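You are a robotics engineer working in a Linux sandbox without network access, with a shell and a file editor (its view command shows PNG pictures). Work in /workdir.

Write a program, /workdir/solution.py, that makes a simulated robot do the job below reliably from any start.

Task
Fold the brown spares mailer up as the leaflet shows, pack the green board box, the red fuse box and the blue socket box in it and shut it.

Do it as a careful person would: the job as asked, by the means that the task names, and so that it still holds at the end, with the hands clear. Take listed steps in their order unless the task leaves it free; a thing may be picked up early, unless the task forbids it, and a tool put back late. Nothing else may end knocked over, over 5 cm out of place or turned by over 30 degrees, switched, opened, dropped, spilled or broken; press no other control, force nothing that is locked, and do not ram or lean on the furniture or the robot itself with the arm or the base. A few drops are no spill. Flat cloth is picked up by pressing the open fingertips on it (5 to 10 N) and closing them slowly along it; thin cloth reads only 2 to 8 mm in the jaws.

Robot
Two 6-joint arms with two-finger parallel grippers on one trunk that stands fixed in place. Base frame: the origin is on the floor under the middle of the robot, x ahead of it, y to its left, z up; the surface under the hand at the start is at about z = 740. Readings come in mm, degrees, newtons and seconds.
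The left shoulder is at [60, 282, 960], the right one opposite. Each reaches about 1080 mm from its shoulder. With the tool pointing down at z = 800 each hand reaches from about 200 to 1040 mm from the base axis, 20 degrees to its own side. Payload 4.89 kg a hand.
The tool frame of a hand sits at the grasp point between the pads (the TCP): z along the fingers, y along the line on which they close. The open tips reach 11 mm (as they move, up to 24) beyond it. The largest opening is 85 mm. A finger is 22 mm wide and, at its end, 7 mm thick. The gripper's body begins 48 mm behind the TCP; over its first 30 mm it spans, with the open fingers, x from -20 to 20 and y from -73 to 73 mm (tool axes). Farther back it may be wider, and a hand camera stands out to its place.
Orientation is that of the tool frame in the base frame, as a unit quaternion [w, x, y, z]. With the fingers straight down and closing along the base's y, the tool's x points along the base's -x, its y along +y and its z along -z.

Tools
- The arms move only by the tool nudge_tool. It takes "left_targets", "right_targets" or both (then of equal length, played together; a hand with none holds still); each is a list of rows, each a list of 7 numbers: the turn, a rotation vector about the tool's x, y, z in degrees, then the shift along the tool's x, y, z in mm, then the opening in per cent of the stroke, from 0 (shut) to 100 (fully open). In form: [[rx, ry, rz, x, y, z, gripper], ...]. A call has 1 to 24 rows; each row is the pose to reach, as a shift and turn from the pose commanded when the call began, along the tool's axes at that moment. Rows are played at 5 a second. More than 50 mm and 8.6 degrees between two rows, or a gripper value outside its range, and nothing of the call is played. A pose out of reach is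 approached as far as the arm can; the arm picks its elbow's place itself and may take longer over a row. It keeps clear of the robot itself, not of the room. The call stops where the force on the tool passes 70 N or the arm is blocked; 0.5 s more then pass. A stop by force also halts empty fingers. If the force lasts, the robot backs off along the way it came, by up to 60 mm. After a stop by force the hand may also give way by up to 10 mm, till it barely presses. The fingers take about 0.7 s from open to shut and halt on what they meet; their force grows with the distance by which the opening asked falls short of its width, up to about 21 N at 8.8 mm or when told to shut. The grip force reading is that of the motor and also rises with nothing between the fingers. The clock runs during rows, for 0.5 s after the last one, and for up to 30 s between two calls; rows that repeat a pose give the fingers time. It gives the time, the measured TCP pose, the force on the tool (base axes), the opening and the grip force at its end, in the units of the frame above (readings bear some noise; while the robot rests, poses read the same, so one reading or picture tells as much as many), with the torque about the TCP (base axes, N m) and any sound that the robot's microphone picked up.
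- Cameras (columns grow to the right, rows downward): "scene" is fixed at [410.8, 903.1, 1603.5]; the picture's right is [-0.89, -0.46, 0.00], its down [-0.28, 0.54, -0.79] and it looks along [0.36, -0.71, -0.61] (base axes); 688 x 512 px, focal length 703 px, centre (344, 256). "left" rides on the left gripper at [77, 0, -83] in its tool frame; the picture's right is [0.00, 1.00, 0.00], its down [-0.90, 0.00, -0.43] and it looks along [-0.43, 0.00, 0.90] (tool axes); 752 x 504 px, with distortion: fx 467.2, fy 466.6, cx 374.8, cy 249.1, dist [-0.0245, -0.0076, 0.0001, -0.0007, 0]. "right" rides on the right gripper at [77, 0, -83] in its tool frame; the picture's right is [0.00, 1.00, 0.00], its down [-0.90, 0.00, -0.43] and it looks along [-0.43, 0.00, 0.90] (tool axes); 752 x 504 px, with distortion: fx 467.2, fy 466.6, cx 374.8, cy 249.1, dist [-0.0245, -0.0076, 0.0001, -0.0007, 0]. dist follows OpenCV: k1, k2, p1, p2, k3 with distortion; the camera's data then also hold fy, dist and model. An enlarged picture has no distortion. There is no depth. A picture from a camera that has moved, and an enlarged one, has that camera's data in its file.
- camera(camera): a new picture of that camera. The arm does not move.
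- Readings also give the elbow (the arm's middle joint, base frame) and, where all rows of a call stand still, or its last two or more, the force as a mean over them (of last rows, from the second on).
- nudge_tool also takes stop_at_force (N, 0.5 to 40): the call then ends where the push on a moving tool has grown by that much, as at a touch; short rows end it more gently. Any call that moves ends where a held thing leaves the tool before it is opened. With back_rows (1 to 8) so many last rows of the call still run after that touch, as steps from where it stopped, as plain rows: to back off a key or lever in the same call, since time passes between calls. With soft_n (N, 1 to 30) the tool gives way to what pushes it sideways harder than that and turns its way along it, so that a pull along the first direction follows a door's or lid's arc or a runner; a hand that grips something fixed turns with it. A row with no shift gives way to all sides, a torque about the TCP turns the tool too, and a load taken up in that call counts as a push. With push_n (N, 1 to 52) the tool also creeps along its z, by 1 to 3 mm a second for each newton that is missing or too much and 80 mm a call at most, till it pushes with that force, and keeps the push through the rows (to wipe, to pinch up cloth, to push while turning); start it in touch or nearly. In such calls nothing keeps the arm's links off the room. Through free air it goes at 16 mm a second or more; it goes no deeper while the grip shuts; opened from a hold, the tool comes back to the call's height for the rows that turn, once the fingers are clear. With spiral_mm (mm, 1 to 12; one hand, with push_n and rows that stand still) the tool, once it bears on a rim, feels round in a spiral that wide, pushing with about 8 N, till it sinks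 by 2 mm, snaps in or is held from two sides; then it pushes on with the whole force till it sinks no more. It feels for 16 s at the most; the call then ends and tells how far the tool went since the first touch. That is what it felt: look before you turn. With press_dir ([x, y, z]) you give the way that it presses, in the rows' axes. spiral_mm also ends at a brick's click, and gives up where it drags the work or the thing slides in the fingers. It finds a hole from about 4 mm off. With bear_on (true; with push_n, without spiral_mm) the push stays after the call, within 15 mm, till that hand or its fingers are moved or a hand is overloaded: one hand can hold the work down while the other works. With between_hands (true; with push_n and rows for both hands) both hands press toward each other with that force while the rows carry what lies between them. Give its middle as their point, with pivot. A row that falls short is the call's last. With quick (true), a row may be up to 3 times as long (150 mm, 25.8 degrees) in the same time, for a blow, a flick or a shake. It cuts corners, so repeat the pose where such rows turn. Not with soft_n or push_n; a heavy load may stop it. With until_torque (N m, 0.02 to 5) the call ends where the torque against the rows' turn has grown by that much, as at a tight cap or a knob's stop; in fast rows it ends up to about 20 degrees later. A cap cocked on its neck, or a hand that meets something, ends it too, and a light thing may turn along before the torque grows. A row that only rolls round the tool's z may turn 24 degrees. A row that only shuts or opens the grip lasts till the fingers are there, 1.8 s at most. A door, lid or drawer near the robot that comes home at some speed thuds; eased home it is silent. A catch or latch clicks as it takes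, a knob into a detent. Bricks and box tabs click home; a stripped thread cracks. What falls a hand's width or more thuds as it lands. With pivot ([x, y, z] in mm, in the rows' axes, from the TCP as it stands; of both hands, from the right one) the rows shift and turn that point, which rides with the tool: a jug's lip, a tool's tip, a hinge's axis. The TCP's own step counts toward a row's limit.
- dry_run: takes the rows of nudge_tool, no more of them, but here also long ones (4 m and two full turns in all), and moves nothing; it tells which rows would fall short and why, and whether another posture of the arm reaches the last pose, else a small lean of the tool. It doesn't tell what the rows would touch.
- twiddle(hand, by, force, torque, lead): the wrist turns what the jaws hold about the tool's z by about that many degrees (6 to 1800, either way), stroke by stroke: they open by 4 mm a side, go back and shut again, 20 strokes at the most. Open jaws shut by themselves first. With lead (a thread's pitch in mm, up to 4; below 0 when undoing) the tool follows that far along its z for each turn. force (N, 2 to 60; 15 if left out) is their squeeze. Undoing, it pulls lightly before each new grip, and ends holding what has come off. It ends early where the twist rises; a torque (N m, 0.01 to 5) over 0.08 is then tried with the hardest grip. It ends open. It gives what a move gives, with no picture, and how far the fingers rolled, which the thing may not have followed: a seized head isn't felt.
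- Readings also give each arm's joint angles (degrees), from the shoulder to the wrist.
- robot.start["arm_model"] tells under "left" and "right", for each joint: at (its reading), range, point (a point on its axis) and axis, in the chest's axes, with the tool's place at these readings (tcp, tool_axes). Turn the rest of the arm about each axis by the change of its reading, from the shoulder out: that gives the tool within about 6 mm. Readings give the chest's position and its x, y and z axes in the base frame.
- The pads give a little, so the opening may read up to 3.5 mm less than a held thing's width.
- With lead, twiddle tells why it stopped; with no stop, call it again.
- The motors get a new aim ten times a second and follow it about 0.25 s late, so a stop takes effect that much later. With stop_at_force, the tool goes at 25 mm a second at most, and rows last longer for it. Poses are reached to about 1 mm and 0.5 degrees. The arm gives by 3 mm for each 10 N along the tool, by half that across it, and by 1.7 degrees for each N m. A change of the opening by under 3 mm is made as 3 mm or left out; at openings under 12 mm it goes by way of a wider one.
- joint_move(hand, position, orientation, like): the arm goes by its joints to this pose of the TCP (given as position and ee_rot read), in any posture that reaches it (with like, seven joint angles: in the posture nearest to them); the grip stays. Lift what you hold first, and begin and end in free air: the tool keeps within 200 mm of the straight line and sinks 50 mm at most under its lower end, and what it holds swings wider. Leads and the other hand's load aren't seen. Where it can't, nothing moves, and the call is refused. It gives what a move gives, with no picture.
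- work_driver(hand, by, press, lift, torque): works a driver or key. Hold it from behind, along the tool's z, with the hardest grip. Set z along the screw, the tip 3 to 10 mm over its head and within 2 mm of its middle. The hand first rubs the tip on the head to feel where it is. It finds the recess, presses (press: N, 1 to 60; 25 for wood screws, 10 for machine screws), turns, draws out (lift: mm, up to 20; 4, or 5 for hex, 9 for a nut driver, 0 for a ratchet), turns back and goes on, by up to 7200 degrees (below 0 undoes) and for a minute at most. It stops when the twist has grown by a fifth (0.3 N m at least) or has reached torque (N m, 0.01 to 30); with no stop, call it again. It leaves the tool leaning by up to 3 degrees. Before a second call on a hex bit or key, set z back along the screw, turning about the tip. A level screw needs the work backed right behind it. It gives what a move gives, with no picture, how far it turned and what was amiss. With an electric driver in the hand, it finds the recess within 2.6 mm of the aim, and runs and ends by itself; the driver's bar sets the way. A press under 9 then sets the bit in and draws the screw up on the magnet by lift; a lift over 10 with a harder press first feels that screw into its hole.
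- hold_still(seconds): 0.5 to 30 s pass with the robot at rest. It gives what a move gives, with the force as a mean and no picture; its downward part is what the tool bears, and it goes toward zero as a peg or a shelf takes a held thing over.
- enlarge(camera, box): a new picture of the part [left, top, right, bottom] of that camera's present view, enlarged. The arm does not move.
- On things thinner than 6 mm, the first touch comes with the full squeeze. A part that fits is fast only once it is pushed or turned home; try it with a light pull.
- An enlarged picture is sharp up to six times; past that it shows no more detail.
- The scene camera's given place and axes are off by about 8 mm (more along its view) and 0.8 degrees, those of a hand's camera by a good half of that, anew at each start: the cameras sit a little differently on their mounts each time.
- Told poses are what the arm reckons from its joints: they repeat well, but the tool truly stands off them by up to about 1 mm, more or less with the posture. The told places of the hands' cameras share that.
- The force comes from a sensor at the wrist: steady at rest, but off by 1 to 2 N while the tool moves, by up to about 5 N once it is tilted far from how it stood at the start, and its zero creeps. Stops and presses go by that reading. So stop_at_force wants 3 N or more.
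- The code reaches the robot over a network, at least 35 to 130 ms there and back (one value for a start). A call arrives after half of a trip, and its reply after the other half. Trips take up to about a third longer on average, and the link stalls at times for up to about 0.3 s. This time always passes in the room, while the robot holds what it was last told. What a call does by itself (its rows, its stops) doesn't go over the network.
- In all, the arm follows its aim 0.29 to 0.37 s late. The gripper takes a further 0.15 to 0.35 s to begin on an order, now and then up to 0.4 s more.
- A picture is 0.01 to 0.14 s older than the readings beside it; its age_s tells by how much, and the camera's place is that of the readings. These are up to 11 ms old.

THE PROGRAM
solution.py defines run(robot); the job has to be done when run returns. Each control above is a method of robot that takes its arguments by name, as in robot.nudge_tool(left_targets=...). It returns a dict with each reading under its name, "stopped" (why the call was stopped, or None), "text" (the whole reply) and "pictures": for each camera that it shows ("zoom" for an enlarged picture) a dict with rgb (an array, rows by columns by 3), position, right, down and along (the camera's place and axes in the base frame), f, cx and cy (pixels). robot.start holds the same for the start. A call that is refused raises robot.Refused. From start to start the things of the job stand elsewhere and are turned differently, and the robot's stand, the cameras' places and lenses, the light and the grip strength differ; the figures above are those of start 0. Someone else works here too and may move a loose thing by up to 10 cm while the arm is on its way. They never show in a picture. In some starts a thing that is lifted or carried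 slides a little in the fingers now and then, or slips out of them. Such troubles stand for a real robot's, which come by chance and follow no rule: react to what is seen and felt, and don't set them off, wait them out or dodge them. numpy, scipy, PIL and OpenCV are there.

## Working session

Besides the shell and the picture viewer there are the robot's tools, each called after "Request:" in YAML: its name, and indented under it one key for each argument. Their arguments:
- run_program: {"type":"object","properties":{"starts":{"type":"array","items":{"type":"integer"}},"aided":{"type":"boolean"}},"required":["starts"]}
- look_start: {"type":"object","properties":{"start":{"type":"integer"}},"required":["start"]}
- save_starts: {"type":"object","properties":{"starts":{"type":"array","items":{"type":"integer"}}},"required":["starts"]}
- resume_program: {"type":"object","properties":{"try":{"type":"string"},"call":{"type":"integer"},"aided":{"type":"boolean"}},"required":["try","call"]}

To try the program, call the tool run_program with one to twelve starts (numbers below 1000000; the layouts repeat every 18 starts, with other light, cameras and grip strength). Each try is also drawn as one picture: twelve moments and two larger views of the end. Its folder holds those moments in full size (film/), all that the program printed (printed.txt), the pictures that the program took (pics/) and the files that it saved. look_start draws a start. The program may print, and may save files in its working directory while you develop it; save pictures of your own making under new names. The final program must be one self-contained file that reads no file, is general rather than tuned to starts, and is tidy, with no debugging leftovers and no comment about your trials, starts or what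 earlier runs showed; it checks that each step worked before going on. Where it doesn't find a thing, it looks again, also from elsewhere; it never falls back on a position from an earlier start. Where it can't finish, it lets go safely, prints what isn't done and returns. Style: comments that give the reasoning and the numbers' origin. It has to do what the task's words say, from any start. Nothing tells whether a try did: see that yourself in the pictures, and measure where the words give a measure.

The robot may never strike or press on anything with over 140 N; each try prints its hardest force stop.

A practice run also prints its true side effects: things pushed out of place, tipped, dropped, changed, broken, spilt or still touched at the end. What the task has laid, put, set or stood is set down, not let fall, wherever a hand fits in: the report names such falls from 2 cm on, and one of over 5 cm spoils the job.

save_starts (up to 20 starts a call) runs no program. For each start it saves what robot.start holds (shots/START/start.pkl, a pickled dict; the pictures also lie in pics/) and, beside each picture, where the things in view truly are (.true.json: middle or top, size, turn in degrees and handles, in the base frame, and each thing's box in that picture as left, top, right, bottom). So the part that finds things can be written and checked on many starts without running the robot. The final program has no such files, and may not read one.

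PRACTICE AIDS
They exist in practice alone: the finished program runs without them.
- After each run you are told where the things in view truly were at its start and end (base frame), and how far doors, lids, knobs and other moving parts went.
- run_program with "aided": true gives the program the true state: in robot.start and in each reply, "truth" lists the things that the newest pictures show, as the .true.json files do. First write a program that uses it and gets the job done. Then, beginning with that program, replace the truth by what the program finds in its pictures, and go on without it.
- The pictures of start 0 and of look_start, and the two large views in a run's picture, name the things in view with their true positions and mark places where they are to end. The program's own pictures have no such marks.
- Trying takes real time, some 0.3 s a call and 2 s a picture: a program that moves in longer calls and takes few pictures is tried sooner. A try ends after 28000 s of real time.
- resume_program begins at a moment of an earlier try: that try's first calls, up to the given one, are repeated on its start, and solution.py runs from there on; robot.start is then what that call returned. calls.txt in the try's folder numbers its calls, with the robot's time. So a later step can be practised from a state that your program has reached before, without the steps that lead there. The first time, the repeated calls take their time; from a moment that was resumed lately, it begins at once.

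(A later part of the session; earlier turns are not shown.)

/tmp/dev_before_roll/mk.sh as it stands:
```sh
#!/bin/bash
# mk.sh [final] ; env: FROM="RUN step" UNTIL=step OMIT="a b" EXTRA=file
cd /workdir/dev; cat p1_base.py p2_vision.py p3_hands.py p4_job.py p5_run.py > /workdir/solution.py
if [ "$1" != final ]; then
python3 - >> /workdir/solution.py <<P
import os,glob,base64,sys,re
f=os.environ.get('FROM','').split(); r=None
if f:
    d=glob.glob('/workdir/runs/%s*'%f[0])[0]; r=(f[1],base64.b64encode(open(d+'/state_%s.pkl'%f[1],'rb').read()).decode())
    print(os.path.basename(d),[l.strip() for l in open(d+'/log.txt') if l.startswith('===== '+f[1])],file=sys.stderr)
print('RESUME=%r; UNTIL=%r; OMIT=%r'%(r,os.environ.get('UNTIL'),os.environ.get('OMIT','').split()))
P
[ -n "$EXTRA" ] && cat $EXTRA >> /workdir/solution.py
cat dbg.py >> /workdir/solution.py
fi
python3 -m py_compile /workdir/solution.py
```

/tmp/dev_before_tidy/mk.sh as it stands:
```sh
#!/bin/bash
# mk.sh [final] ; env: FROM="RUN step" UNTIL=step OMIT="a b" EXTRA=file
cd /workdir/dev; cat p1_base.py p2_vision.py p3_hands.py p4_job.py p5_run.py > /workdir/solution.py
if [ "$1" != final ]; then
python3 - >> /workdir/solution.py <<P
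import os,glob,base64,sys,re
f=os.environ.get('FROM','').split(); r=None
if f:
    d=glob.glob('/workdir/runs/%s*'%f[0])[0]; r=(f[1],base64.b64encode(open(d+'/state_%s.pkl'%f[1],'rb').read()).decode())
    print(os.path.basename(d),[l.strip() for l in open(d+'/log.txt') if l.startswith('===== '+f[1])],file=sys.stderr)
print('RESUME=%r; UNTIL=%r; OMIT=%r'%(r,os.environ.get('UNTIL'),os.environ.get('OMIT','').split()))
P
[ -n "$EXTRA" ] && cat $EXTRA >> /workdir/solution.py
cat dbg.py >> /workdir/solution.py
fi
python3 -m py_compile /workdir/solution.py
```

```bash
cd /workdir; ls runs/065_start310 runs/065_start310/film runs/065_start310/pics | head -100; cat runs/065_start310/printed.txt; tail -80 runs/065_start310/calls.txt | cut -c1-220
```

```text
runs/065_start310:
calls.txt
film
film.png
pics
printed.txt
solution.py

runs/065_start310/film:
00_0s.png
01_28s.png
02_57s.png
03_80s.png
04_103s.png
05_139s.png
06_175s.png
07_216s.png
08_276s.png
09_327s.png
10_414s.png
11_507s.png

runs/065_start310/pics:
000_left.json
000_left.png
000_right.json
000_right.png
000_scene.json
000_scene.png
002_left.json
002_left.png
003_right.json
003_right.png
006_left.json
006_left.png
007_right.json
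007_right.png
009_left.json
009_left.png
010_right.json
010_right.png
013_left.json
013_left.png
014_right.json
014_right.png
021_left.json
021_left.png
031_left.json
031_left.png
032_right.json
032_right.png
038_left.json
038_left.png
046_left.json
046_left.png
047_right.json
047_right.png
049_left.json
049_left.png
050_right.json
050_right.png
081_left.json
081_left.png
082_right.json
082_right.png
095_left.json
095_left.png
096_right.json
096_right.png
114_left.json
114_left.png
115_right.json
115_right.png
132_left.json
132_left.png
133_right.json
133_right.png
Stopped: the right wall's tabs do not click into their slots.  Not done: locking the side walls, packing the boxes, turning the wings in, shutting the lid
100 251.2 s nudge_tool
101 253.5 s nudge_tool
102 256.7 s nudge_tool
103 256.8 s camera
104 257.0 s camera
105 260.9 s nudge_tool
106 264.5 s nudge_tool
107 266.1 s nudge_tool
108 267.6 s nudge_tool
109 268.7 s nudge_tool
110 269.7 s nudge_tool
111 270.6 s nudge_tool
112 270.8 s dry_run
113 273.9 s nudge_tool
114 276.2 s nudge_tool
115 280.8 s nudge_tool
116 284.2 s nudge_tool
117 285.5 s nudge_tool
118 286.8 s nudge_tool
119 288.4 s nudge_tool
120 289.9 s nudge_tool
121 291.6 s nudge_tool
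122 302.2 s hold_still
123 304.1 s nudge_tool
124 305.3 s nudge_tool
125 307.2 s nudge_tool
126 311.0 s nudge_tool
127 314.3 s nudge_tool
128 317.7 s nudge_tool
129 317.8 s dry_run
130 320.2 s nudge_tool
131 322.6 s nudge_tool
132 327.1 s nudge_tool
133 329.9 s nudge_tool
134 331.2 s nudge_tool
135 333.2 s nudge_tool
136 335.4 s nudge_tool
137 337.5 s nudge_tool
138 339.0 s nudge_tool
139 349.7 s hold_still
140 351.0 s nudge_tool
141 352.8 s nudge_tool
142 354.7 s nudge_tool
143 358.5 s nudge_tool
144 365.2 s nudge_tool
145 367.0 s nudge_tool
146 370.7 s nudge_tool
147 377.5 s nudge_tool
148 379.2 s nudge_tool
149 383.0 s nudge_tool
150 389.7 s nudge_tool
151 391.4 s nudge_tool
152 395.2 s nudge_tool
153 401.9 s nudge_tool
154 403.9 s nudge_tool
155 407.6 s nudge_tool
156 414.4 s nudge_tool
157 416.1 s nudge_tool
158 419.9 s nudge_tool
159 426.6 s nudge_tool
160 428.6 s nudge_tool
161 432.3 s nudge_tool
162 439.1 s nudge_tool
163 440.8 s nudge_tool
164 444.6 s nudge_tool
165 451.3 s nudge_tool
166 453.1 s nudge_tool
167 456.8 s nudge_tool
168 463.6 s nudge_tool
169 465.3 s nudge_tool
170 469.1 s nudge_tool
171 475.8 s nudge_tool
172 477.6 s nudge_tool
173 481.3 s nudge_tool
174 488.1 s nudge_tool
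175 489.8 s nudge_tool
176 493.6 s nudge_tool
177 500.3 s nudge_tool
178 503.9 s nudge_tool
179 507.4 s nudge_tool
```

View /workdir/runs/065_start310/film.png

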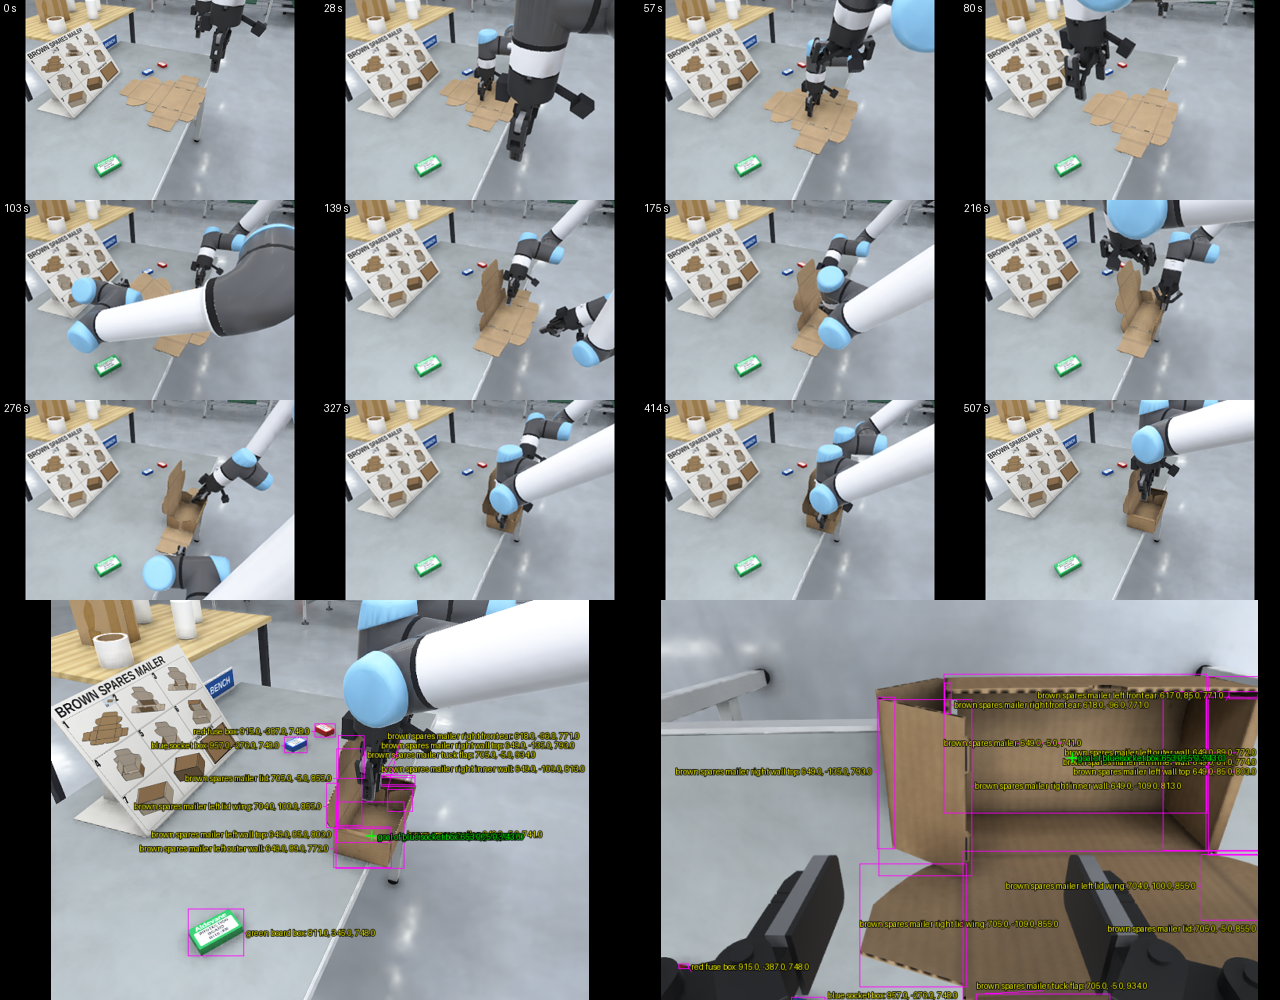

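View /workdir/runs/065_start7021/film.png

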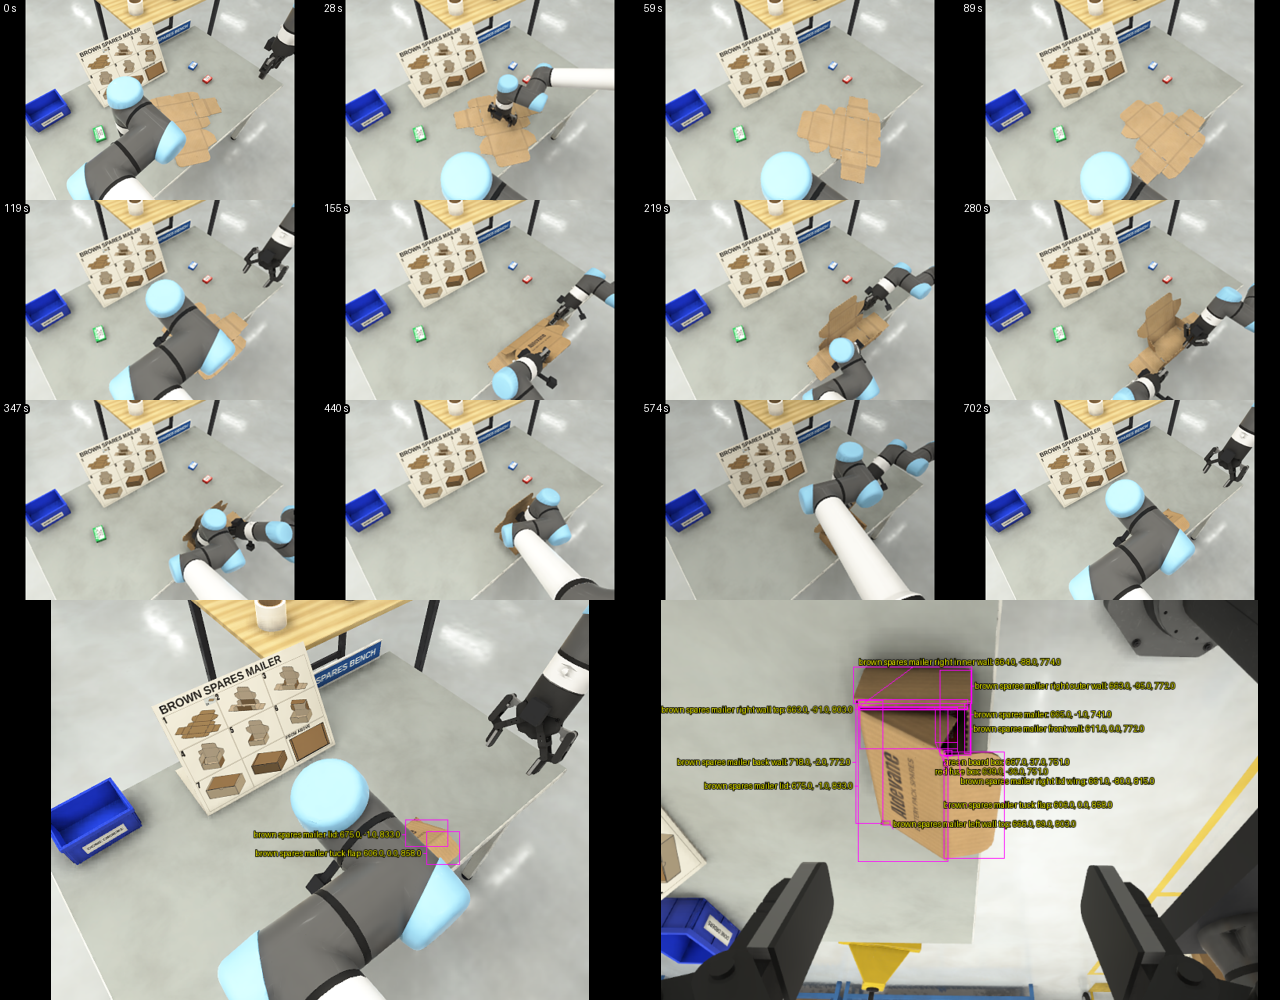

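```bash
cd /workdir; cat dev/p1_base.py; cat dev/p2_vision.py | head -330
```

```text
"""Fold the spares mailer, pack three boxes in it and shut it.

Flat card cannot be pinched off a bench, so the blank is slid to the bench's
front edge, where a finger gets under its panels.  One hand holds while the
other folds.  Card springs back to a good half of the angle it was held at, so
whatever must stand by itself is overfolded and held for some seconds.

Lengths are in mm, angles in degrees.  The mailer's frame has its origin on the
bench under the middle of the floor panel, X to the right along the long walls,
Y toward the lid and Z up.  A side is +1 (right) or -1 (left); each hand works
on its own side, so most moves are written once and mirrored.
"""
import math
import re
from collections import namedtuple
from contextlib import suppress
from functools import partial

import cv2
import numpy as np
from scipy.optimize import least_squares
from scipy.spatial.transform import Rotation

BENCH_Z = 740.0                      # from the robot's description
SIDES = (-1, 1)
HAND = {-1: "left", 1: "right"}
DOWN, FRONT, RIGHT = (0, 0, -1), (0, -1, 0), (1, 0, 0)
OPEN = 85.0                          # the jaws' stroke


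class GiveUp(Exception):
    """A step failed and cannot be mended."""


# ------------------------------------------------------------------ geometry

def sind(a):
    return math.sin(math.radians(a))


def cosd(a):
    return math.cos(math.radians(a))


def wrap(a, period=360):
    return (a + period / 2) % period - period / 2


def unit(v):
    v = np.asarray(v, float)
    return v / np.linalg.norm(v, axis=-1, keepdims=True)


def turn(axis, angle):
    return cv2.Rodrigues(unit(axis) * math.radians(angle))[0]


def lean(side, angle):
    """Direction of fingers whose wrist leans out to that side."""
    return np.array([-side * sind(angle), 0, -cosd(angle)])


def tip_reach(width):
    """How far the tips stand beyond the TCP: 24 mm shut, 11 mm open, on a 57 mm link."""
    return math.sqrt(57 ** 2 - (width / 2 - 6) ** 2) - 32.7


Pose = namedtuple("Pose", "tcp axes width")


class Frame:
    """A place and heading on the bench."""

    def __init__(self, x, y, yaw):
        self.x, self.y, self.yaw = float(x), float(y), float(yaw)
        self.origin = np.array([x, y, BENCH_Z], float)
        self.axes = turn((0, 0, 1), yaw)

    def world(self, points):
        return np.asarray(points, float) @ self.axes.T + self.origin

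    def local(self, points):
        return (np.asarray(points, float) - self.origin) @ self.axes

    def moved(self, dx, dy, dyaw=0):
        return Frame(*self.world((dx, dy, 0))[:2], self.yaw + dyaw)

    def pose(self, tip, along, camera=FRONT, width=0):
        """Hand pose from the point between the fingertips, the fingers'
        direction and the side on which the hand's camera stands out."""
        z = unit(along)
        x = unit(np.asarray(camera, float) - z * (z @ camera))
        axes = self.axes @ np.column_stack([x, np.cross(z, x), z])
        return Pose(self.world(tip) - axes[:, 2] * tip_reach(width), axes, width)


# --------------------------------------------------------------- the mailer
# The die-cut's outline and creases, measured in pictures of the flat blank.

CARD = 3.0                           # thickness; creases hinge in its middle
WALL_Y, SIDE_X, EAR_X, WING_X = 54.0, 93.0, 90.0, 82.0
WALL_TOP, LID_LENGTH = 62.5, 104.7
BALANCE_Y = 56.0                     # centre of the flat blank's area

Panel = namedtuple("Panel", "parent crease axis outline")


def rectangle(x0, x1, y0, y1):
    return [(x0, y0), (x1, y0), (x1, y1), (x0, y1)]


def die_cut():
    """The panels by name, each after the one it hangs on."""
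    tuck = [(78.5, 219.7), (78.5, 256), (75.8, 266), (68.5, 273.3), (58.5, 276)]
    ear = [(90, 57.5), (138, 57), (140.5, 60), (140.5, 98), (115, 112), (90, 113)]
    wing = [(82, 117.5), (97, 121), (110, 130), (122, 143), (135, 164), (135, 195), (82, 213)]
    panels = {
        "floor": Panel(None, None, None, rectangle(-93, 93, -54, 54)),
        "front": Panel("floor", (0, -54), (-1, 0, 0), rectangle(-90.5, 90.5, -115, -54)),
        "back": Panel("floor", (0, 54), (1, 0, 0), rectangle(-90.5, 90.5, 54, 115)),
        "lid": Panel("back", (0, 115), (1, 0, 0), rectangle(-82.5, 82.5, 115, 219.7)),
        "tuck": Panel("lid", (0, 219.7), (1, 0, 0), tuck + [(-x, y) for x, y in tuck[::-1]]),
    }
    for side in SIDES:
        for name, parent, outline in (
                ("front ear", "front", [(x, -y) for x, y in ear]),
                ("back ear", "back", ear),
                ("outer", "floor", rectangle(93, 154.3, -55, 55)),
                ("top", ("outer", side), rectangle(154.3, 161.1, -54, 54)),
                ("inner", ("top", side), [(161.1, -52.5), (221, -49), (221, 49), (161.1, 52.5)]),
                ("wing", "lid", wing)):
            panels[name, side] = Panel(parent, (side * outline[0][0], 0), (0, -side, 0),
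                                       [(side * x, y) for x, y in outline])
    return panels


PANELS = die_cut()


def folded(frame, angles):
    """Each panel's (axes, origin) in the base frame with the creases at these angles."""
    places = {}
    for name, panel in PANELS.items():
        if panel.parent is None:
            places[name] = frame.axes, frame.world((0, 0, CARD / 2))
            continue
        axes, origin = places[panel.parent]
        crease = np.array([*panel.crease, 0])
        bend = turn(panel.axis, angles.get(name, 0))
        places[name] = axes @ bend, origin + axes @ (crease - bend @ crease)
    return places


# Colours are told by differences of the logs of red, green and blue, which shade leaves
# alone: the weights, the value that the colour gives, and a test that rules others out.
Colour = namedtuple("Colour", "weights contrast foreign limit")
BROWN = Colour((1, 0, -1), 0.41, (1, 0, -1), 0.75)

Item = namedtuple("Item", "name size colour")       # size: length, width and height as it lies
GREEN = Item("green board box", (75, 46, 16), Colour((-1, 1, 0), 0.8, (0, -1, 1), -0.05))
RED = Item("red fuse box", (50, 34, 16), Colour((1, -1.5, 0.5), 1.0, (0, 1, -1), 0.4))
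BLUE = Item("blue socket box", (55, 36, 16), Colour((-1, 0, 1), 0.9, (0, 1, -1), 0.0))
ITEMS = (GREEN, RED, BLUE)


# -------------------------------------------------------------------- seeing
# Things are found by laying a model's silhouette over the pictures.  A model is
# a list of slabs; a "shape" is a function from a few numbers to such a list.

Slab = namedtuple("Slab", "axes origin outline thickness")

# By the robot's description, a hand camera's told place is off by about 4.5 mm and 0.5 degrees.
MOUNT_SPREAD = np.array([4.5, 4.5, 4.5, 0.5, 0.5, 0.5])


def mailer_slabs(frame, angles):
    return [Slab(*place, PANELS[name].outline, CARD) for name, place in folded(frame, angles).items()]


def item_slabs(item, frame, foot=0):
    length, width, height = item.size
    outline = rectangle(-length / 2, length / 2, -width / 2, width / 2)
    return [Slab(frame.axes, frame.world((0, 0, foot + height / 2)), outline, height)]


def corners(slab):
    """The outline on both faces, in the base frame."""
    flat = np.array(slab.outline, float) @ slab.axes[:, :2].T + slab.origin
    return np.concatenate([flat + face * slab.thickness / 2 * slab.axes[:, 2] for face in (-1, 1)])


def finger_hulls(pose):
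    """Generous convex hulls round both fingers and their links, in the base frame."""
    tip, gap = tip_reach(pose.width) + 1, pose.width / 2
    profile = ((gap - 2, tip, 13), (gap + 10, tip, 13), (gap + 17, tip - 12, 13), (gap + 35, tip - 50, 15),
               (gap - 2, tip - 45, 15))
    return [np.array([(a * x, sign * y, z) for y, z, x in profile for a in (-1, 1)]) @ pose.axes.T + pose.tcp
            for sign in (-1, 1)]


class View:
    """A hand camera's picture, as logs of red, green and blue relative to grey."""

    def __init__(self, picture, pose, mount):
        self.mount = mount           # correction of the told place; shared by a camera's views
        self.told = np.array(picture["position"], float)
        self.axes = np.column_stack([picture[key] for key in ("right", "down", "along")])
        self.focal = np.array([picture["f"], picture.get("fy", picture["f"])], float)
        self.centre = np.array([picture["cx"], picture["cy"]], float)
        lens = np.vstack([np.column_stack([np.diag(self.focal), self.centre]), (0, 0, 1)])
        distortion = np.array(picture.get("dist", np.zeros(5)), float)
        rgb = cv2.undistort(np.asarray(picture["rgb"], np.float32), lens, distortion)

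        free = cv2.undistort(np.full(rgb.shape[:2], 255, np.uint8), lens, distortion) == 255
        self.free = (free & ~self.cover(finger_hulls(pose), free.shape)).astype(np.float32)

        # Adding 8 grey levels keeps the logs of dark pixels calm.  Bench and floor are
        # grey and less brown than card, so the least brown fifth gives the colour cast.
        logs = np.log(cv2.GaussianBlur(rgb, (0, 0), 0.7) + 8)
        pixels = logs[self.free > 0][::7]
        brown = pixels @ BROWN.weights
        self.logs = logs - np.median(pixels[abs(brown - np.percentile(brown, 20)) < 0.1], axis=0)

    def project(self, points, mount=None):
        mount = self.mount if mount is None else mount
        seen = ((points - self.told) @ self.axes - mount[:3]) @ cv2.Rodrigues(np.radians(mount[3:]))[0]
        return self.centre + self.focal * seen[..., :2] / np.maximum(seen[..., 2:], 10)

    def cover(self, bodies, shape, scale=1):
        """Mask of the pixels that these convex bodies hide."""
        mask = np.zeros(shape, np.uint8)
        for body in bodies:
            hull = cv2.convexHull(np.round(self.project(body) * (8 / scale)).astype(np.int32))
            cv2.fillConvexPoly(mask, hull, 1, shift=3)
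        return mask > 0

    def share(self, colour):
        """How fully each pixel has that colour: 0 for grey, 1 for the pure colour."""
        strength = self.logs @ np.array(colour.weights, np.float32) / colour.contrast
        foreign = self.logs @ np.array(colour.foreign, np.float32) > colour.limit
        return np.where(foreign, 0, np.clip(strength, 0, 1.2)).astype(np.float32)

    def plan(self, image, points):
        """The image sampled at base-frame points, and whether each is in free view."""
        pixels = self.project(points)
        return sample(image, pixels), sample(self.free, pixels) > 0.99


def sample(image, pixels):
    pixels = np.asarray(pixels, np.float32)
    return cv2.remap(image, pixels[..., 0], pixels[..., 1], cv2.INTER_LINEAR)


def outline_points(slabs, spacing):
    """Points along the slabs' outlines: slab index, place and edge direction in the slab."""
    index, places, ways = [], [], []
    for i, slab in enumerate(slabs):
        for a, b in zip(slab.outline, [*slab.outline[1:], slab.outline[0]]):
            a, b = np.array([*a, 0.0]), np.array([*b, 0.0])
            count = max(1, round(np.linalg.norm(b - a) / spacing))
            index += [i] * count
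            places += [a + (b - a) * (k + 0.5) / count for k in range(count)]
            ways += [unit(b - a)] * count
    return np.array(index), np.array(places), np.array(ways)


def placed(slabs, index, places):
    axes, origins = np.array([s.axes for s in slabs]), np.array([s.origin for s in slabs])
    return np.einsum("nij,nj->ni", axes[index], places) + origins[index]


def silhouette(view, slabs, spacing):
    """Outline points with background beside them: index, place, pixel and outward normal."""
    index, places, ways = outline_points(slabs, spacing)
    pixels = view.project(placed(slabs, index, places))
    along = view.project(placed(slabs, index, places + ways)) - pixels
    across = unit(along[:, ::-1] * (1, -1) + 1e-9)
    to_face = np.outer([slabs[i].thickness / 2 for i in index], (0, 0, 1))
    face_shift = view.project(placed(slabs, index, places + to_face)) - pixels
    # Either side of an edge may be the outer one; the face lying farther out bounds it.
    normals = np.concatenate([across, -across])
    outer_face = np.sign(np.sum(normals * np.tile(face_shift, (2, 1)), axis=1))
    index = np.tile(index, 2)
    places = np.tile(places, (2, 1)) + np.tile(to_face, (2, 1)) * outer_face[:, None]
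    pixels = view.project(placed(slabs, index, places))
    hidden = view.cover([corners(s) for s in slabs], view.free.shape).astype(np.float32)
    beside = pixels[:, None] + normals[:, None] * np.array([2.5, 5, 8])[:, None]
    within = pixels[:, None] + normals[:, None] * np.array([-6, 0, 6])[:, None]
    keep = (sample(hidden, beside).max(axis=1) < 0.3) & (sample(view.free, within).min(axis=1) > 0.99)
    return index[keep], places[keep], pixels[keep], normals[keep]


def edge_offsets(share, pixels, normals, reach):
    """How far along each normal the colour ends, in pixels; NaN where it doesn't within reach."""
    if not len(pixels):
        return np.zeros(0)
    steps = np.arange(-reach - 3, reach + 3.1, 0.5)
    profiles = sample(share, pixels[:, None] + normals[:, None] * steps[:, None])
    drops = profiles[:, :-8] - profiles[:, 8:]                  # over 4 pixels
    best = np.argmax(drops * (1 - 0.3 * abs(steps[4:-4]) / reach), axis=1).clip(2, drops.shape[1] - 3)
    window = np.take_along_axis(profiles, best[:, None] + np.arange(-2, 11), axis=1)
    slopes = np.maximum(window[:, :-1] - window[:, 1:], 0) ** 2 + 1e-9
    offsets = steps[best + 4] + slopes @ np.arange(-2.75, 3, 0.5) / slopes.sum(axis=1)
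    return np.where(window[:, 2] - window[:, 10] > 0.35, offsets, np.nan)


def overlay(views, shape, colour):
    """A function that counts where a shape and the colour disagree, at a third of the resolution."""
    small = [(view, view.share(colour)[::3, ::3] > 0.5, view.free[::3, ::3] > 0) for view in views]

    def disagreement(values):
        bodies = [corners(slab) for slab in shape(values)]
        return sum(np.count_nonzero((view.cover(bodies, free.shape, 3) ^ coloured) & free)
                   for view, coloured, free in small)
    return disagreement


def descend(cost, values, steps):
    """Pattern search; crude, but it finds its way from far off."""
    values, lowest = np.array(values, float), cost(values)
    for scale in (1, 0.5, 0.25, 0.125):
        improved = True
        while improved:
            improved = False
            for change in np.concatenate([np.diag(steps), -np.diag(steps)]) * scale:
                trial = cost(values + change)
                if trial < lowest:
                    values, lowest, improved = values + change, trial, True
    return lowest, values


def refine(views, shape, colour, values, spreads, mounts=(), spacing=6):
    """Pulls the shape's silhouette onto the colour's edges.  Returns its numbers and the
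    share of the silhouette that then lies on an edge.  Mounts given are adjusted too."""
    shares = [view.share(colour) for view in views]
    count = len(values)
    prior = np.concatenate([values, np.zeros(6 * len(mounts))])
    spreads = np.concatenate([spreads, *[MOUNT_SPREAD] * len(mounts)])
    numbers = np.concatenate([values, *mounts])

    def adopt(numbers):
        for mount, value in zip(mounts, numbers[count:].reshape(-1, 6)):
            mount[:] = value
        return shape(numbers[:count])

    def match(reach):
        slabs, matches, total = adopt(numbers), [], 0
        for view, share in zip(views, shares):
            index, places, pixels, normals = silhouette(view, slabs, spacing)
            offsets = edge_offsets(share, pixels, normals, reach)
            found = abs(offsets) <= reach
            targets = pixels + normals * offsets[:, None]
            matches.append((view, index[found], places[found], targets[found], normals[found]))
            total += len(index)
        return matches, sum(len(m[1]) for m in matches) / max(total, 20)

    def misses(numbers, matches):
        slabs = adopt(numbers)
        return np.concatenate([(numbers - prior) / spreads] + [
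            np.sum((view.project(placed(slabs, index, places)) - targets) * normals, axis=1)
            for view, index, places, targets, normals in matches])

    for reach in (16, 8, 4):
        numbers = least_squares(misses, numbers, args=(match(reach)[0],), loss="cauchy", x_scale=spreads,
                                f_scale=reach / 4, diff_step=1e-6, ftol=1e-4, max_nfev=20).x
    return numbers[:count], match(3)[1]


def bench_grid(height, cell):
    """Points over all the bench that the arms can reach."""
    x, y = np.meshgrid(np.arange(300, 1200, cell), np.arange(-750, 750, cell), indexing="ij")
    return np.stack([x, y, np.full(x.shape, BENCH_Z + height)], axis=-1)


def blobs(views, colour, height, cell):
    """Patches of the colour at that height, largest first, as arrays of (x, y).  What
    stands higher or lies on the floor falls elsewhere in each view and drops out."""
    points = bench_grid(height, cell)
    votes = np.zeros(points.shape[:2])
    for view in views:
        share, free = view.plan(view.share(colour), points)
        votes += np.where(share > 0.5, 1, -1) * free
    mask = cv2.morphologyEx((votes > 0).astype(np.uint8), cv2.MORPH_CLOSE, np.ones((7, 7), np.uint8))
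    count, labels, stats, _ = cv2.connectedComponentsWithStats(mask)
    order = sorted(range(1, count), key=lambda i: -stats[i, cv2.CC_STAT_AREA])
    return [points[labels == i][:, :2] for i in order[:30]]


def find_mailer(views, angles, guess=None, loose=(), mounts=()):
    """The mailer's frame, its angles with the loose ones measured, and how well that fits (0 to 1)."""
    def state(values):
        return Frame(*values[:3]), {**angles, **dict(zip(loose, values[3:]))}

    def shape(values):
        return mailer_slabs(*state(values))

    bends = [angles.get(name, 0) for name in loose]
    cost = overlay(views, shape, BROWN)
    if guess is None:
        patches = blobs(views, BROWN, CARD, 4)
        if not patches:
            return None, angles, 0
        middle = patches[0].mean(axis=0)
        frames = [Frame(*middle, yaw).moved(0, -BALANCE_Y) for yaw in range(-180, 180, 20)]
        starts = [[f.x, f.y, f.yaw, *bends] for f in frames]
    else:
        starts = [[guess.x, guess.y, guess.yaw, *bends]]
    steps = [16, 16, 8] + [16] * len(loose)
    values = min((descend(cost, start, steps) for start in starts), key=lambda result: result[0])[1]
    values, fit = refine(views, shape, BROWN, values, steps, mounts)
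    return *state(values), fit


def flap_angle(views, frame, angles, name):
    """The angle at which a flap's outline lies best on edges of light and shade."""
    def edginess(angle):
        slab = [Slab(*folded(frame, {**angles, name: angle})[name], PANELS[name].outline, CARD)]
        index, places, ways = outline_points(slab, 3)
        total = 0
        for view, light in zip(views, lights):
            pixels = view.project(placed(slab, index, places))
            along = unit(view.project(placed(slab, index, places + ways)) - pixels + 1e-9)
            across = along[:, None, ::-1] * (1, -1) * np.arange(-3, 4)[:, None]
            profiles = sample(light, pixels[:, None] + across)
            total += np.minimum(abs(profiles[:, 2:] - profiles[:, :-2]).max(axis=1), 0.25).mean()
        return total

    lights = [view.logs.mean(axis=2) for view in views]
    return max(range(-4, 130, 2), key=edginess)


def find_item(views, item, foot=0):
    """Frame of the box (X along its length) lying flat at that height, or None."""
    length, width, height = item.size
    best, best_fit = None, 0.6
    for patch in blobs(views, item.colour, foot + height / 2, 2):
        (x, y), sides, angle = cv2.minAreaRect(patch.astype(np.float32))
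        if not (0.6 * length < max(sides) < length + 35 and 0.6 * width < min(sides) < width + 35):
            continue
        for yaw in (angle, angle + 90):
            values, fit = refine(views, lambda v: item_slabs(item, Frame(*v), foot), item.colour,
                                 [x, y, yaw], [10, 10, 20], spacing=3)
            # Half hidden by a finger, a box fits crosswise as well as lengthwise.
            outline = corners(*item_slabs(item, Frame(*values), foot))[None]
            if fit > best_fit and any(view.plan(view.free, outline)[1].all() for view in views):
                best, best_fit = Frame(*values), fit
    return best


def find_bench_edge(views, near):
    """A frame on the bench's front edge with Y pointing across the bench, or None.

    The edge shows as a pale rim against the top.  Of all lines that pass between the
    robot and the point given, it is the one along which that step adds up highest."""
    along, across = np.meshgrid(np.arange(-450, 450, 10), np.arange(-400, 20, 1.0))
    grid = np.stack([along, across, 0 * along], axis=-1)
    images = [(view, np.where(cv2.dilate(view.share(BROWN), np.ones((15, 15))) < 0.5, view.logs.mean(axis=2), np.nan))
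              for view in views]

    def best_line(yaw, gap):
        frame = Frame(*near[:2], yaw)
        points = frame.world(grid)
        total = np.zeros(len(across) - gap)
        for view, light in images:
            brightness, free = view.plan(light, points)
            steps = np.clip(brightness[:-gap] - brightness[gap:], -0.08, 0.08)
            total += np.nansum(steps * (free[:-gap] & free[gap:]), axis=1)
        return total.max(), frame.moved(0, across[total.argmax() + gap // 2, 0])

    def strongest(yaws, gap):
        return max((best_line(yaw, gap) for yaw in yaws), key=lambda line: line[0])

    _, rough = strongest(range(-160, -20), 6)
    strength, edge = strongest(rough.yaw + np.linspace(-1, 1, 21), 4)
    # A clear step adds 0.08 for each 10 mm of line in each view.
    return edge if strength > 0.08 * 50 else None
```

```bash
cd /workdir; dev/mk.sh; cat dev/roll2.py; cat dev/marg.py; cat dev/sum.py; cat runs/065_start7021/printed.txt; tail -50 runs/065_start7021/calls.txt
```

```text
"""outer/top/inner angles after each call of the roll's second half"""
import sys,glob,re
for d in sorted(glob.glob('/workdir/runs/*'),key=lambda d:[int(x) for x in re.findall(r'\d+',d)])[-int(sys.argv[1]):]:
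    A={}; rows={}
    try: L=open(d+'/log.txt').read().split('\n')
    except: continue
    for l in L:
        if l.startswith('SEE'): continue
        A.update((k,int(v)) for k,v in re.findall(r'\b([lr]?[a-z]{2})=(-?\d+)',l.split('|')[-1]))
        if ' roll_side' in l or ' click_in' in l:
            s='r' if 'l' in rows and A.get('row',0)>60 else 'l'
            if A.get(s+'wt',0)<30: continue
            m=re.search(r'M (-?\d+) (-?\d+)',l); h=re.search(r'\|%s (-?\d+) (-?\d+) (-?\d+)'%s,l)
            if s not in rows: rows[s]=['dx%+d b%d f%d e%s/%s:'%((int(m[1]) if m else 0)*(1 if s=='r' else -1),A.get('bw',0),A.get('fw',0),A.get(s+'be'),A.get(s+'fe'))]
            t='%d/%d/%d'%(A.get(s+'ow',0),A.get(s+'wt',0),A.get(s+'iw',0))+('*' if 'heard' in l else '')
            if t!=rows[s][-1]: rows[s].append(t)
    for s,r in rows.items(): print(d.split('/')[-1][:13].replace('start',''),s,*r[:int(sys.argv[2]) if len(sys.argv)>2 else 10])
"""key values of each stage in the N newest full runs"""
import sys,glob,re
for d in sorted(glob.glob('/workdir/runs/*'),key=lambda d:[int(x) for x in re.findall(r'\d+',d)])[-int(sys.argv[1]):]:
    try: L=open(d+'/log.txt').read().split('\n')
    except: continue
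    if not any(l.startswith('===== survey') for l in L): continue
    A={}; o=[]; prev=''; P={}; lid=[]
    for l in L:
        m=re.match(r' *\d+ (\w+):',l); fn=m[1] if m else None
        if fn and fn!=prev:
            if fn=='look' and prev=='fold_back': o.append('b%s'%A.get('bw'))
            if fn=='look' and prev=='fold_front': o.append('f%s'%A.get('fw'))
            if prev=='fold_ears' and fn=='look': o.append('e'+'/'.join(str(A.get(k,'')) for k in ('rbe','rfe','lbe','lfe') if A.get(k,0)>20))
            if fn=='hold_ears': o.append('(b%s f%s)'%(A.get('bw'),A.get('fw')))
            if prev=='release' and fn=='look' and A.get('rlw',0)>20: o.append('w%s/%s'%(A.get('rlw'),A.get('llw','')))
            prev=fn
        if not l.startswith('SEE'): A.update((k,int(v)) for k,v in re.findall(r'\b([lr]?[a-z]{2})=(-?\d+)',l.split('|')[-1]))
        for k,x,y,z in re.findall(r'([GRB])\((-?\d+) (-?\d+) (-?\d+)',l): P[k]='%s,%s'%(x,y)
        if fn in('lower_lid','press_lid'):
            f=re.search(r'\|r \S+ \S+ \S+ F(-?\d+) (-?\d+) (-?\d+)',l)
            if f and A.get('lid',0)>40: lid.append(max(abs(int(v)) for v in f.groups()))
    print(d.split('/')[-1].replace('start',''),*o,*P.values(),'lidF',max(lid or [0]))
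"""one-paragraph summary of the N newest runs"""
import sys,glob,re
for d in sorted(glob.glob('/workdir/runs/*'),key=lambda d:[int(x) for x in re.findall(r'\d+',d)])[-int(sys.argv[1]):]:
    L=open(d+'/log.txt').read().split('\n'); o=[]; A={}; clicks=0; step=''; fits=[]
    for i,l in enumerate(L):
        A.update(re.findall(r'\b([lr]?[a-z]{2})=(-?\d+)',l.split('|')[-1]) if not l.startswith('SEE') else [])
        if l.startswith('====='): step=l.split()[1]
        if l.startswith('SEE'):
            f=float(l.split()[2]); m=re.search(r'err \[ *(\S+) +(\S+?) *\] (\S+)',l)
            if f<0.88 or m and (max(abs(float(m[1])),abs(float(m[2])))>4 or abs(float(m[3]))>1.5): o.append('[%s %s]'%(step[:7],re.sub(r' at \S+ \S+ \S+| mounts.*|\|.*','',l)[4:].strip()))
        if 'hold_ears' in l and 'hold_ears' not in L[i+1]: o.append('held b%s f%s'%(A.get('bw'),A.get('fw')))
        if 'click_in' in l:
            clicks+=1
            if 'click,' in l or 'click_in' not in L[i+1]: o.append('click@%d'%((clicks+1)//3)); clicks=0
        if l.startswith('FLAP'):
            w=l.split()
            if w[-2]!='None' and abs(float(w[-3])-float(w[-2]))>5 and w[-1]=='True': o.append('['+l+']')
        if 'STOP' in l and 'set_down' not in l and 'drag_blank' not in l: o.append('[%s %s]'%(l.split()[1].split(':')[0]+'@'+l.split()[0],re.sub(r'stopped in row \d+ ','',l.split('STOP ')[1])[:42]))
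        if l.startswith('FAILED') or 'out of reach' in l: o.append('['+l[-110:]+']')
        if l.startswith('ITEM') and ' None ' in l[:32] and "True)" in l and step!='pack': o.append('[miss %s %s]'%(step[:7],l.split()[1]))
    cnt=lambda k:sum(k in l for l in L)
    print(d.split('/')[-1],'drags',sum('drag_blank' in l and 'drag_blank' not in n for l,n in zip(L,L[1:]))//2,'setdowns',sum('set_down' in l and 'STOP' in l for l in L),'letgo',cnt('let_go'),*o,L[-2])
Stopped: the tuck does not go in.  Not done: shutting the lid
247 586.5 s hold_still
248 590.3 s nudge_tool
249 593.0 s nudge_tool
250 596.2 s nudge_tool
251 596.3 s camera
252 596.5 s camera
253 599.8 s nudge_tool
254 602.6 s nudge_tool
255 605.9 s nudge_tool
256 607.4 s nudge_tool
257 611.8 s nudge_tool
258 620.4 s hold_still
259 624.2 s nudge_tool
260 627.1 s nudge_tool
261 630.3 s nudge_tool
262 630.4 s camera
263 630.6 s camera
264 632.9 s nudge_tool
265 634.9 s nudge_tool
266 637.0 s nudge_tool
267 640.0 s nudge_tool
268 645.2 s nudge_tool
269 646.9 s nudge_tool
270 650.5 s hold_still
271 655.5 s nudge_tool
272 658.6 s nudge_tool
273 660.2 s nudge_tool
274 661.7 s nudge_tool
275 663.3 s nudge_tool
276 665.7 s nudge_tool
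277 667.8 s nudge_tool
278 668.8 s nudge_tool
279 669.9 s nudge_tool
280 671.1 s nudge_tool
281 672.9 s nudge_tool
282 674.0 s nudge_tool
283 675.4 s nudge_tool
284 676.7 s nudge_tool
285 678.7 s nudge_tool
286 680.2 s nudge_tool
287 681.6 s nudge_tool
288 682.9 s nudge_tool
289 693.6 s hold_still
290 695.7 s nudge_tool
291 697.3 s nudge_tool
292 698.4 s nudge_tool
293 699.5 s nudge_tool
294 701.3 s nudge_tool
295 701.4 s camera
296 701.6 s camera
```

Request:
run_program:
  starts: [310,7021]
  aided: true

```text
start 310: the program ran to its end; ended at 634 s after 267 calls; force stops 0; side effects: none; picture: runs/066_start310/film.png
truly, at the start (base frame, mm): brown spares mailer middle [728.0, -108.0, 741.0], turned -91.0 degrees; green board box middle [811.0, 345.0, 748.0], turned -120.0 degrees; brown spares mailer inside top [732.0, -108.0, 743.0], turned -91.0 degrees; red fuse box middle [915.0, -387.0, 748.0], turned 154.0 degrees; blue socket box middle [957.0, -276.0, 748.0], turned -110.0 degrees; brown spares mailer right inner wall middle [725.0, -299.0, 741.0], turned to 0.0 degrees (shut 90.0, open 0.0); brown spares mailer right wall top middle [726.0, -266.0, 741.0], turned to 0.0 degrees (shut 90.0, open 0.0); brown spares mailer right outer wall middle [726.0, -232.0, 741.0], turned to -0.0 degrees (shut 90.0, open 0.0); brown spares mailer right front ear middle [643.0, -220.0, 741.0], turned to -0.0 degrees (shut 90.0, open 0.0); brown spares mailer right back ear middle [809.0, -223.0, 741.0], turned to 0.0 degrees (shut 90.0, open 0.0); brown spares mailer right lid wing middle [894.0, -215.0, 741.0], turned to 0.0 degrees (shut 90.0, open 0.0); brown spares mailer front wall middle [644.0, -107.0, 741.0], turned to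 -0.0 degrees (shut 90.0, open 0.0); brown spares mailer back wall middle [813.0, -109.0, 741.0], turned to -0.0 degrees (shut 90.0, open 0.0); brown spares mailer left front ear middle [646.0, 7.0, 741.0], turned to -0.0 degrees (shut 90.0, open 0.0); brown spares mailer left inner wall middle [731.0, 83.0, 741.0], turned to 0.0 degrees (shut 90.0, open 0.0); brown spares mailer left wall top middle [730.0, 50.0, 741.0], turned to 0.0 degrees (shut 90.0, open 0.0)
truly, at the end (base frame, mm): brown spares mailer right wall top middle [706.0, -91.0, 803.0], turned to 81.3 degrees (shut 90.0, open 0.0); brown spares mailer left wall top middle [708.0, 89.0, 803.0], turned to 81.8 degrees (shut 90.0, open 0.0); brown spares mailer right lid wing middle [707.0, -82.0, 778.0], turned to 94.0 degrees (shut 90.0, open 0.0); brown spares mailer right outer wall middle [706.0, -95.0, 772.0], turned to 89.6 degrees (shut 90.0, open 0.0); brown spares mailer right inner wall middle [706.0, -88.0, 774.0], turned to 97.9 degrees (shut 90.0, open 0.0); brown spares mailer left lid wing middle [709.0, 79.0, 778.0], turned to 94.0 degrees (shut 90.0, open 0.0); brown spares mailer left outer wall middle [708.0, 92.0, 772.0], turned to 89.6 degrees (shut 90.0, open 0.0); brown spares mailer left inner wall middle [708.0, 85.0, 773.0], turned to 97.4 degrees (shut 90.0, open 0.0); brown spares mailer lid middle [707.0, -1.0, 800.0], turned to 91.4 degrees (shut 90.0, open 0.0); brown spares mailer front wall middle [652.0, -1.0, 772.0], turned to 89.3 degrees (shut 90.0, open 0.0); brown spares mailer tuck flap middle [655.0, -1.0, 771.0], turned to 88.2 degrees (shut 90.0, open 0.0); brown spares mailer back wall middle [760.0, -2.0, 772.0], turned to 91.1 degrees (shut 90.0, open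 0.0)
truly, parts that move: brown spares mailer right inner wall turns from 90 (shut) to 0 (open) degrees: 0 at the start, 0 to 109.3 on the way, 97.9 at the end; brown spares mailer right wall top turns from 90 (shut) to 0 (open) degrees: 0 at the start, -0.5 to 99.7 on the way, 81.3 at the end; brown spares mailer right outer wall turns from 90 (shut) to 0 (open) degrees: -0 at the start, -0 to 90.4 on the way, 89.6 at the end; brown spares mailer right front ear turns from 90 (shut) to 0 (open) degrees: -0 at the start, -0 to 152.7 on the way, 89.5 at the end; brown spares mailer right back ear turns from 90 (shut) to 0 (open) degrees: 0 at the start, -5.3 to 141.4 on the way, 89.5 at the end; brown spares mailer right lid wing turns from 90 (shut) to 0 (open) degrees: 0 at the start, 0 to 163 on the way, 94 at the end; brown spares mailer front wall turns from 90 (shut) to 0 (open) degrees: -0 at the start, -0.2 to 133.3 on the way, 89.3 at the end; brown spares mailer back wall turns from 90 (shut) to 0 (open) degrees: -0 at the start, -0.4 to 91.3 on the way, 91.1 at the end
The mailer is folded, packed and shut.

start 7021: the program ran to its end; ended at 677 s after 281 calls; force stops 0; side effects: none; picture: runs/066_start7021/film.png
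truly, at the start (base frame, mm): brown spares mailer middle [819.0, 4.0, 741.0], turned 64.0 degrees; green board box middle [960.0, 376.0, 748.0], turned -15.0 degrees; brown spares mailer inside top [816.0, 5.0, 743.0], turned 64.0 degrees; red fuse box middle [876.0, -273.0, 748.0], turned 96.0 degrees; blue socket box middle [1006.0, -285.0, 748.0], turned -73.0 degrees; brown spares mailer right lid wing middle [715.0, 171.0, 741.0], turned to 0.0 degrees (shut 90.0, open 0.0); brown spares mailer right back ear middle [795.0, 142.0, 741.0], turned to 0.0 degrees (shut 90.0, open 0.0); brown spares mailer left inner wall middle [735.0, -168.0, 741.0], turned to 0.0 degrees (shut 90.0, open 0.0); brown spares mailer tuck flap middle [598.0, 113.0, 741.0], turned to -0.0 degrees (shut 90.0, open 0.0); brown spares mailer left wall top middle [749.0, -138.0, 741.0], turned to 0.0 degrees (shut 90.0, open 0.0); brown spares mailer lid middle [669.0, 78.0, 741.0], turned to -0.0 degrees (shut 90.0, open 0.0); brown spares mailer left back ear middle [694.0, -62.0, 741.0], turned to 0.0 degrees (shut 90.0, open 0.0); brown spares mailer right inner wall middle [904.0, 175.0, 741.0], turned to 0.0 degrees (shut 90.0, open 0.0); brown spares mailer left outer wall middle [764.0, -108.0, 741.0], turned to -0.0 degrees (shut 90.0, open 0.0); brown spares mailer right wall top middle [889.0, 145.0, 741.0], turned to 0.0 degrees (shut 90.0, open 0.0); brown spares mailer left lid wing middle [623.0, -16.0, 741.0], turned to 0.0 degrees (shut 90.0, open 0.0)
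truly, at the end (base frame, mm): brown spares mailer left wall top middle [661.0, 90.0, 803.0], turned to 81.4 degrees (shut 90.0, open 0.0); brown spares mailer right wall top middle [658.0, -91.0, 803.0], turned to 81.4 degrees (shut 90.0, open 0.0); brown spares mailer left lid wing middle [661.0, 79.0, 778.0], turned to 95.9 degrees (shut 90.0, open 0.0); brown spares mailer right lid wing middle [659.0, -79.0, 778.0], turned to 98.2 degrees (shut 90.0, open 0.0); brown spares mailer left outer wall middle [661.0, 93.0, 772.0], turned to 89.6 degrees (shut 90.0, open 0.0); brown spares mailer right outer wall middle [658.0, -94.0, 772.0], turned to 89.6 degrees (shut 90.0, open 0.0); brown spares mailer left inner wall middle [661.0, 86.0, 774.0], turned to 97.8 degrees (shut 90.0, open 0.0); brown spares mailer right inner wall middle [658.0, -87.0, 774.0], turned to 97.8 degrees (shut 90.0, open 0.0); brown spares mailer lid middle [660.0, 0.0, 800.0], turned to 91.3 degrees (shut 90.0, open 0.0); brown spares mailer front wall middle [605.0, 0.0, 772.0], turned to 89.2 degrees (shut 90.0, open 0.0); brown spares mailer tuck flap middle [608.0, 0.0, 771.0], turned to 88.3 degrees (shut 90.0, open 0.0); brown spares mailer back wall middle [713.0, -1.0, 772.0], turned to 91.2 degrees (shut 90.0, open 0.0)
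truly, parts that move: brown spares mailer right lid wing turns from 90 (shut) to 0 (open) degrees: 0 at the start, 0 to 165.3 on the way, 98.2 at the end; brown spares mailer right back ear turns from 90 (shut) to 0 (open) degrees: 0 at the start, -5.2 to 142 on the way, 89.5 at the end; brown spares mailer left inner wall turns from 90 (shut) to 0 (open) degrees: 0 at the start, 0 to 109.6 on the way, 97.8 at the end; brown spares mailer tuck flap turns from 90 (shut) to 0 (open) degrees: -0 at the start, -0 to 115.9 on the way, 88.3 at the end; brown spares mailer left wall top turns from 90 (shut) to 0 (open) degrees: 0 at the start, 0 to 98.9 on the way, 81.4 at the end; brown spares mailer lid turns from 90 (shut) to 0 (open) degrees: -0 at the start, -0.9 to 91.3 on the way, 91.3 at the end; brown spares mailer left back ear turns from 90 (shut) to 0 (open) degrees: 0 at the start, -1.2 to 143.4 on the way, 89.5 at the end; brown spares mailer right inner wall turns from 90 (shut) to 0 (open) degrees: 0 at the start, 0 to 109.3 on the way, 97.8 at the end
The mailer is folded, packed and shut.
```

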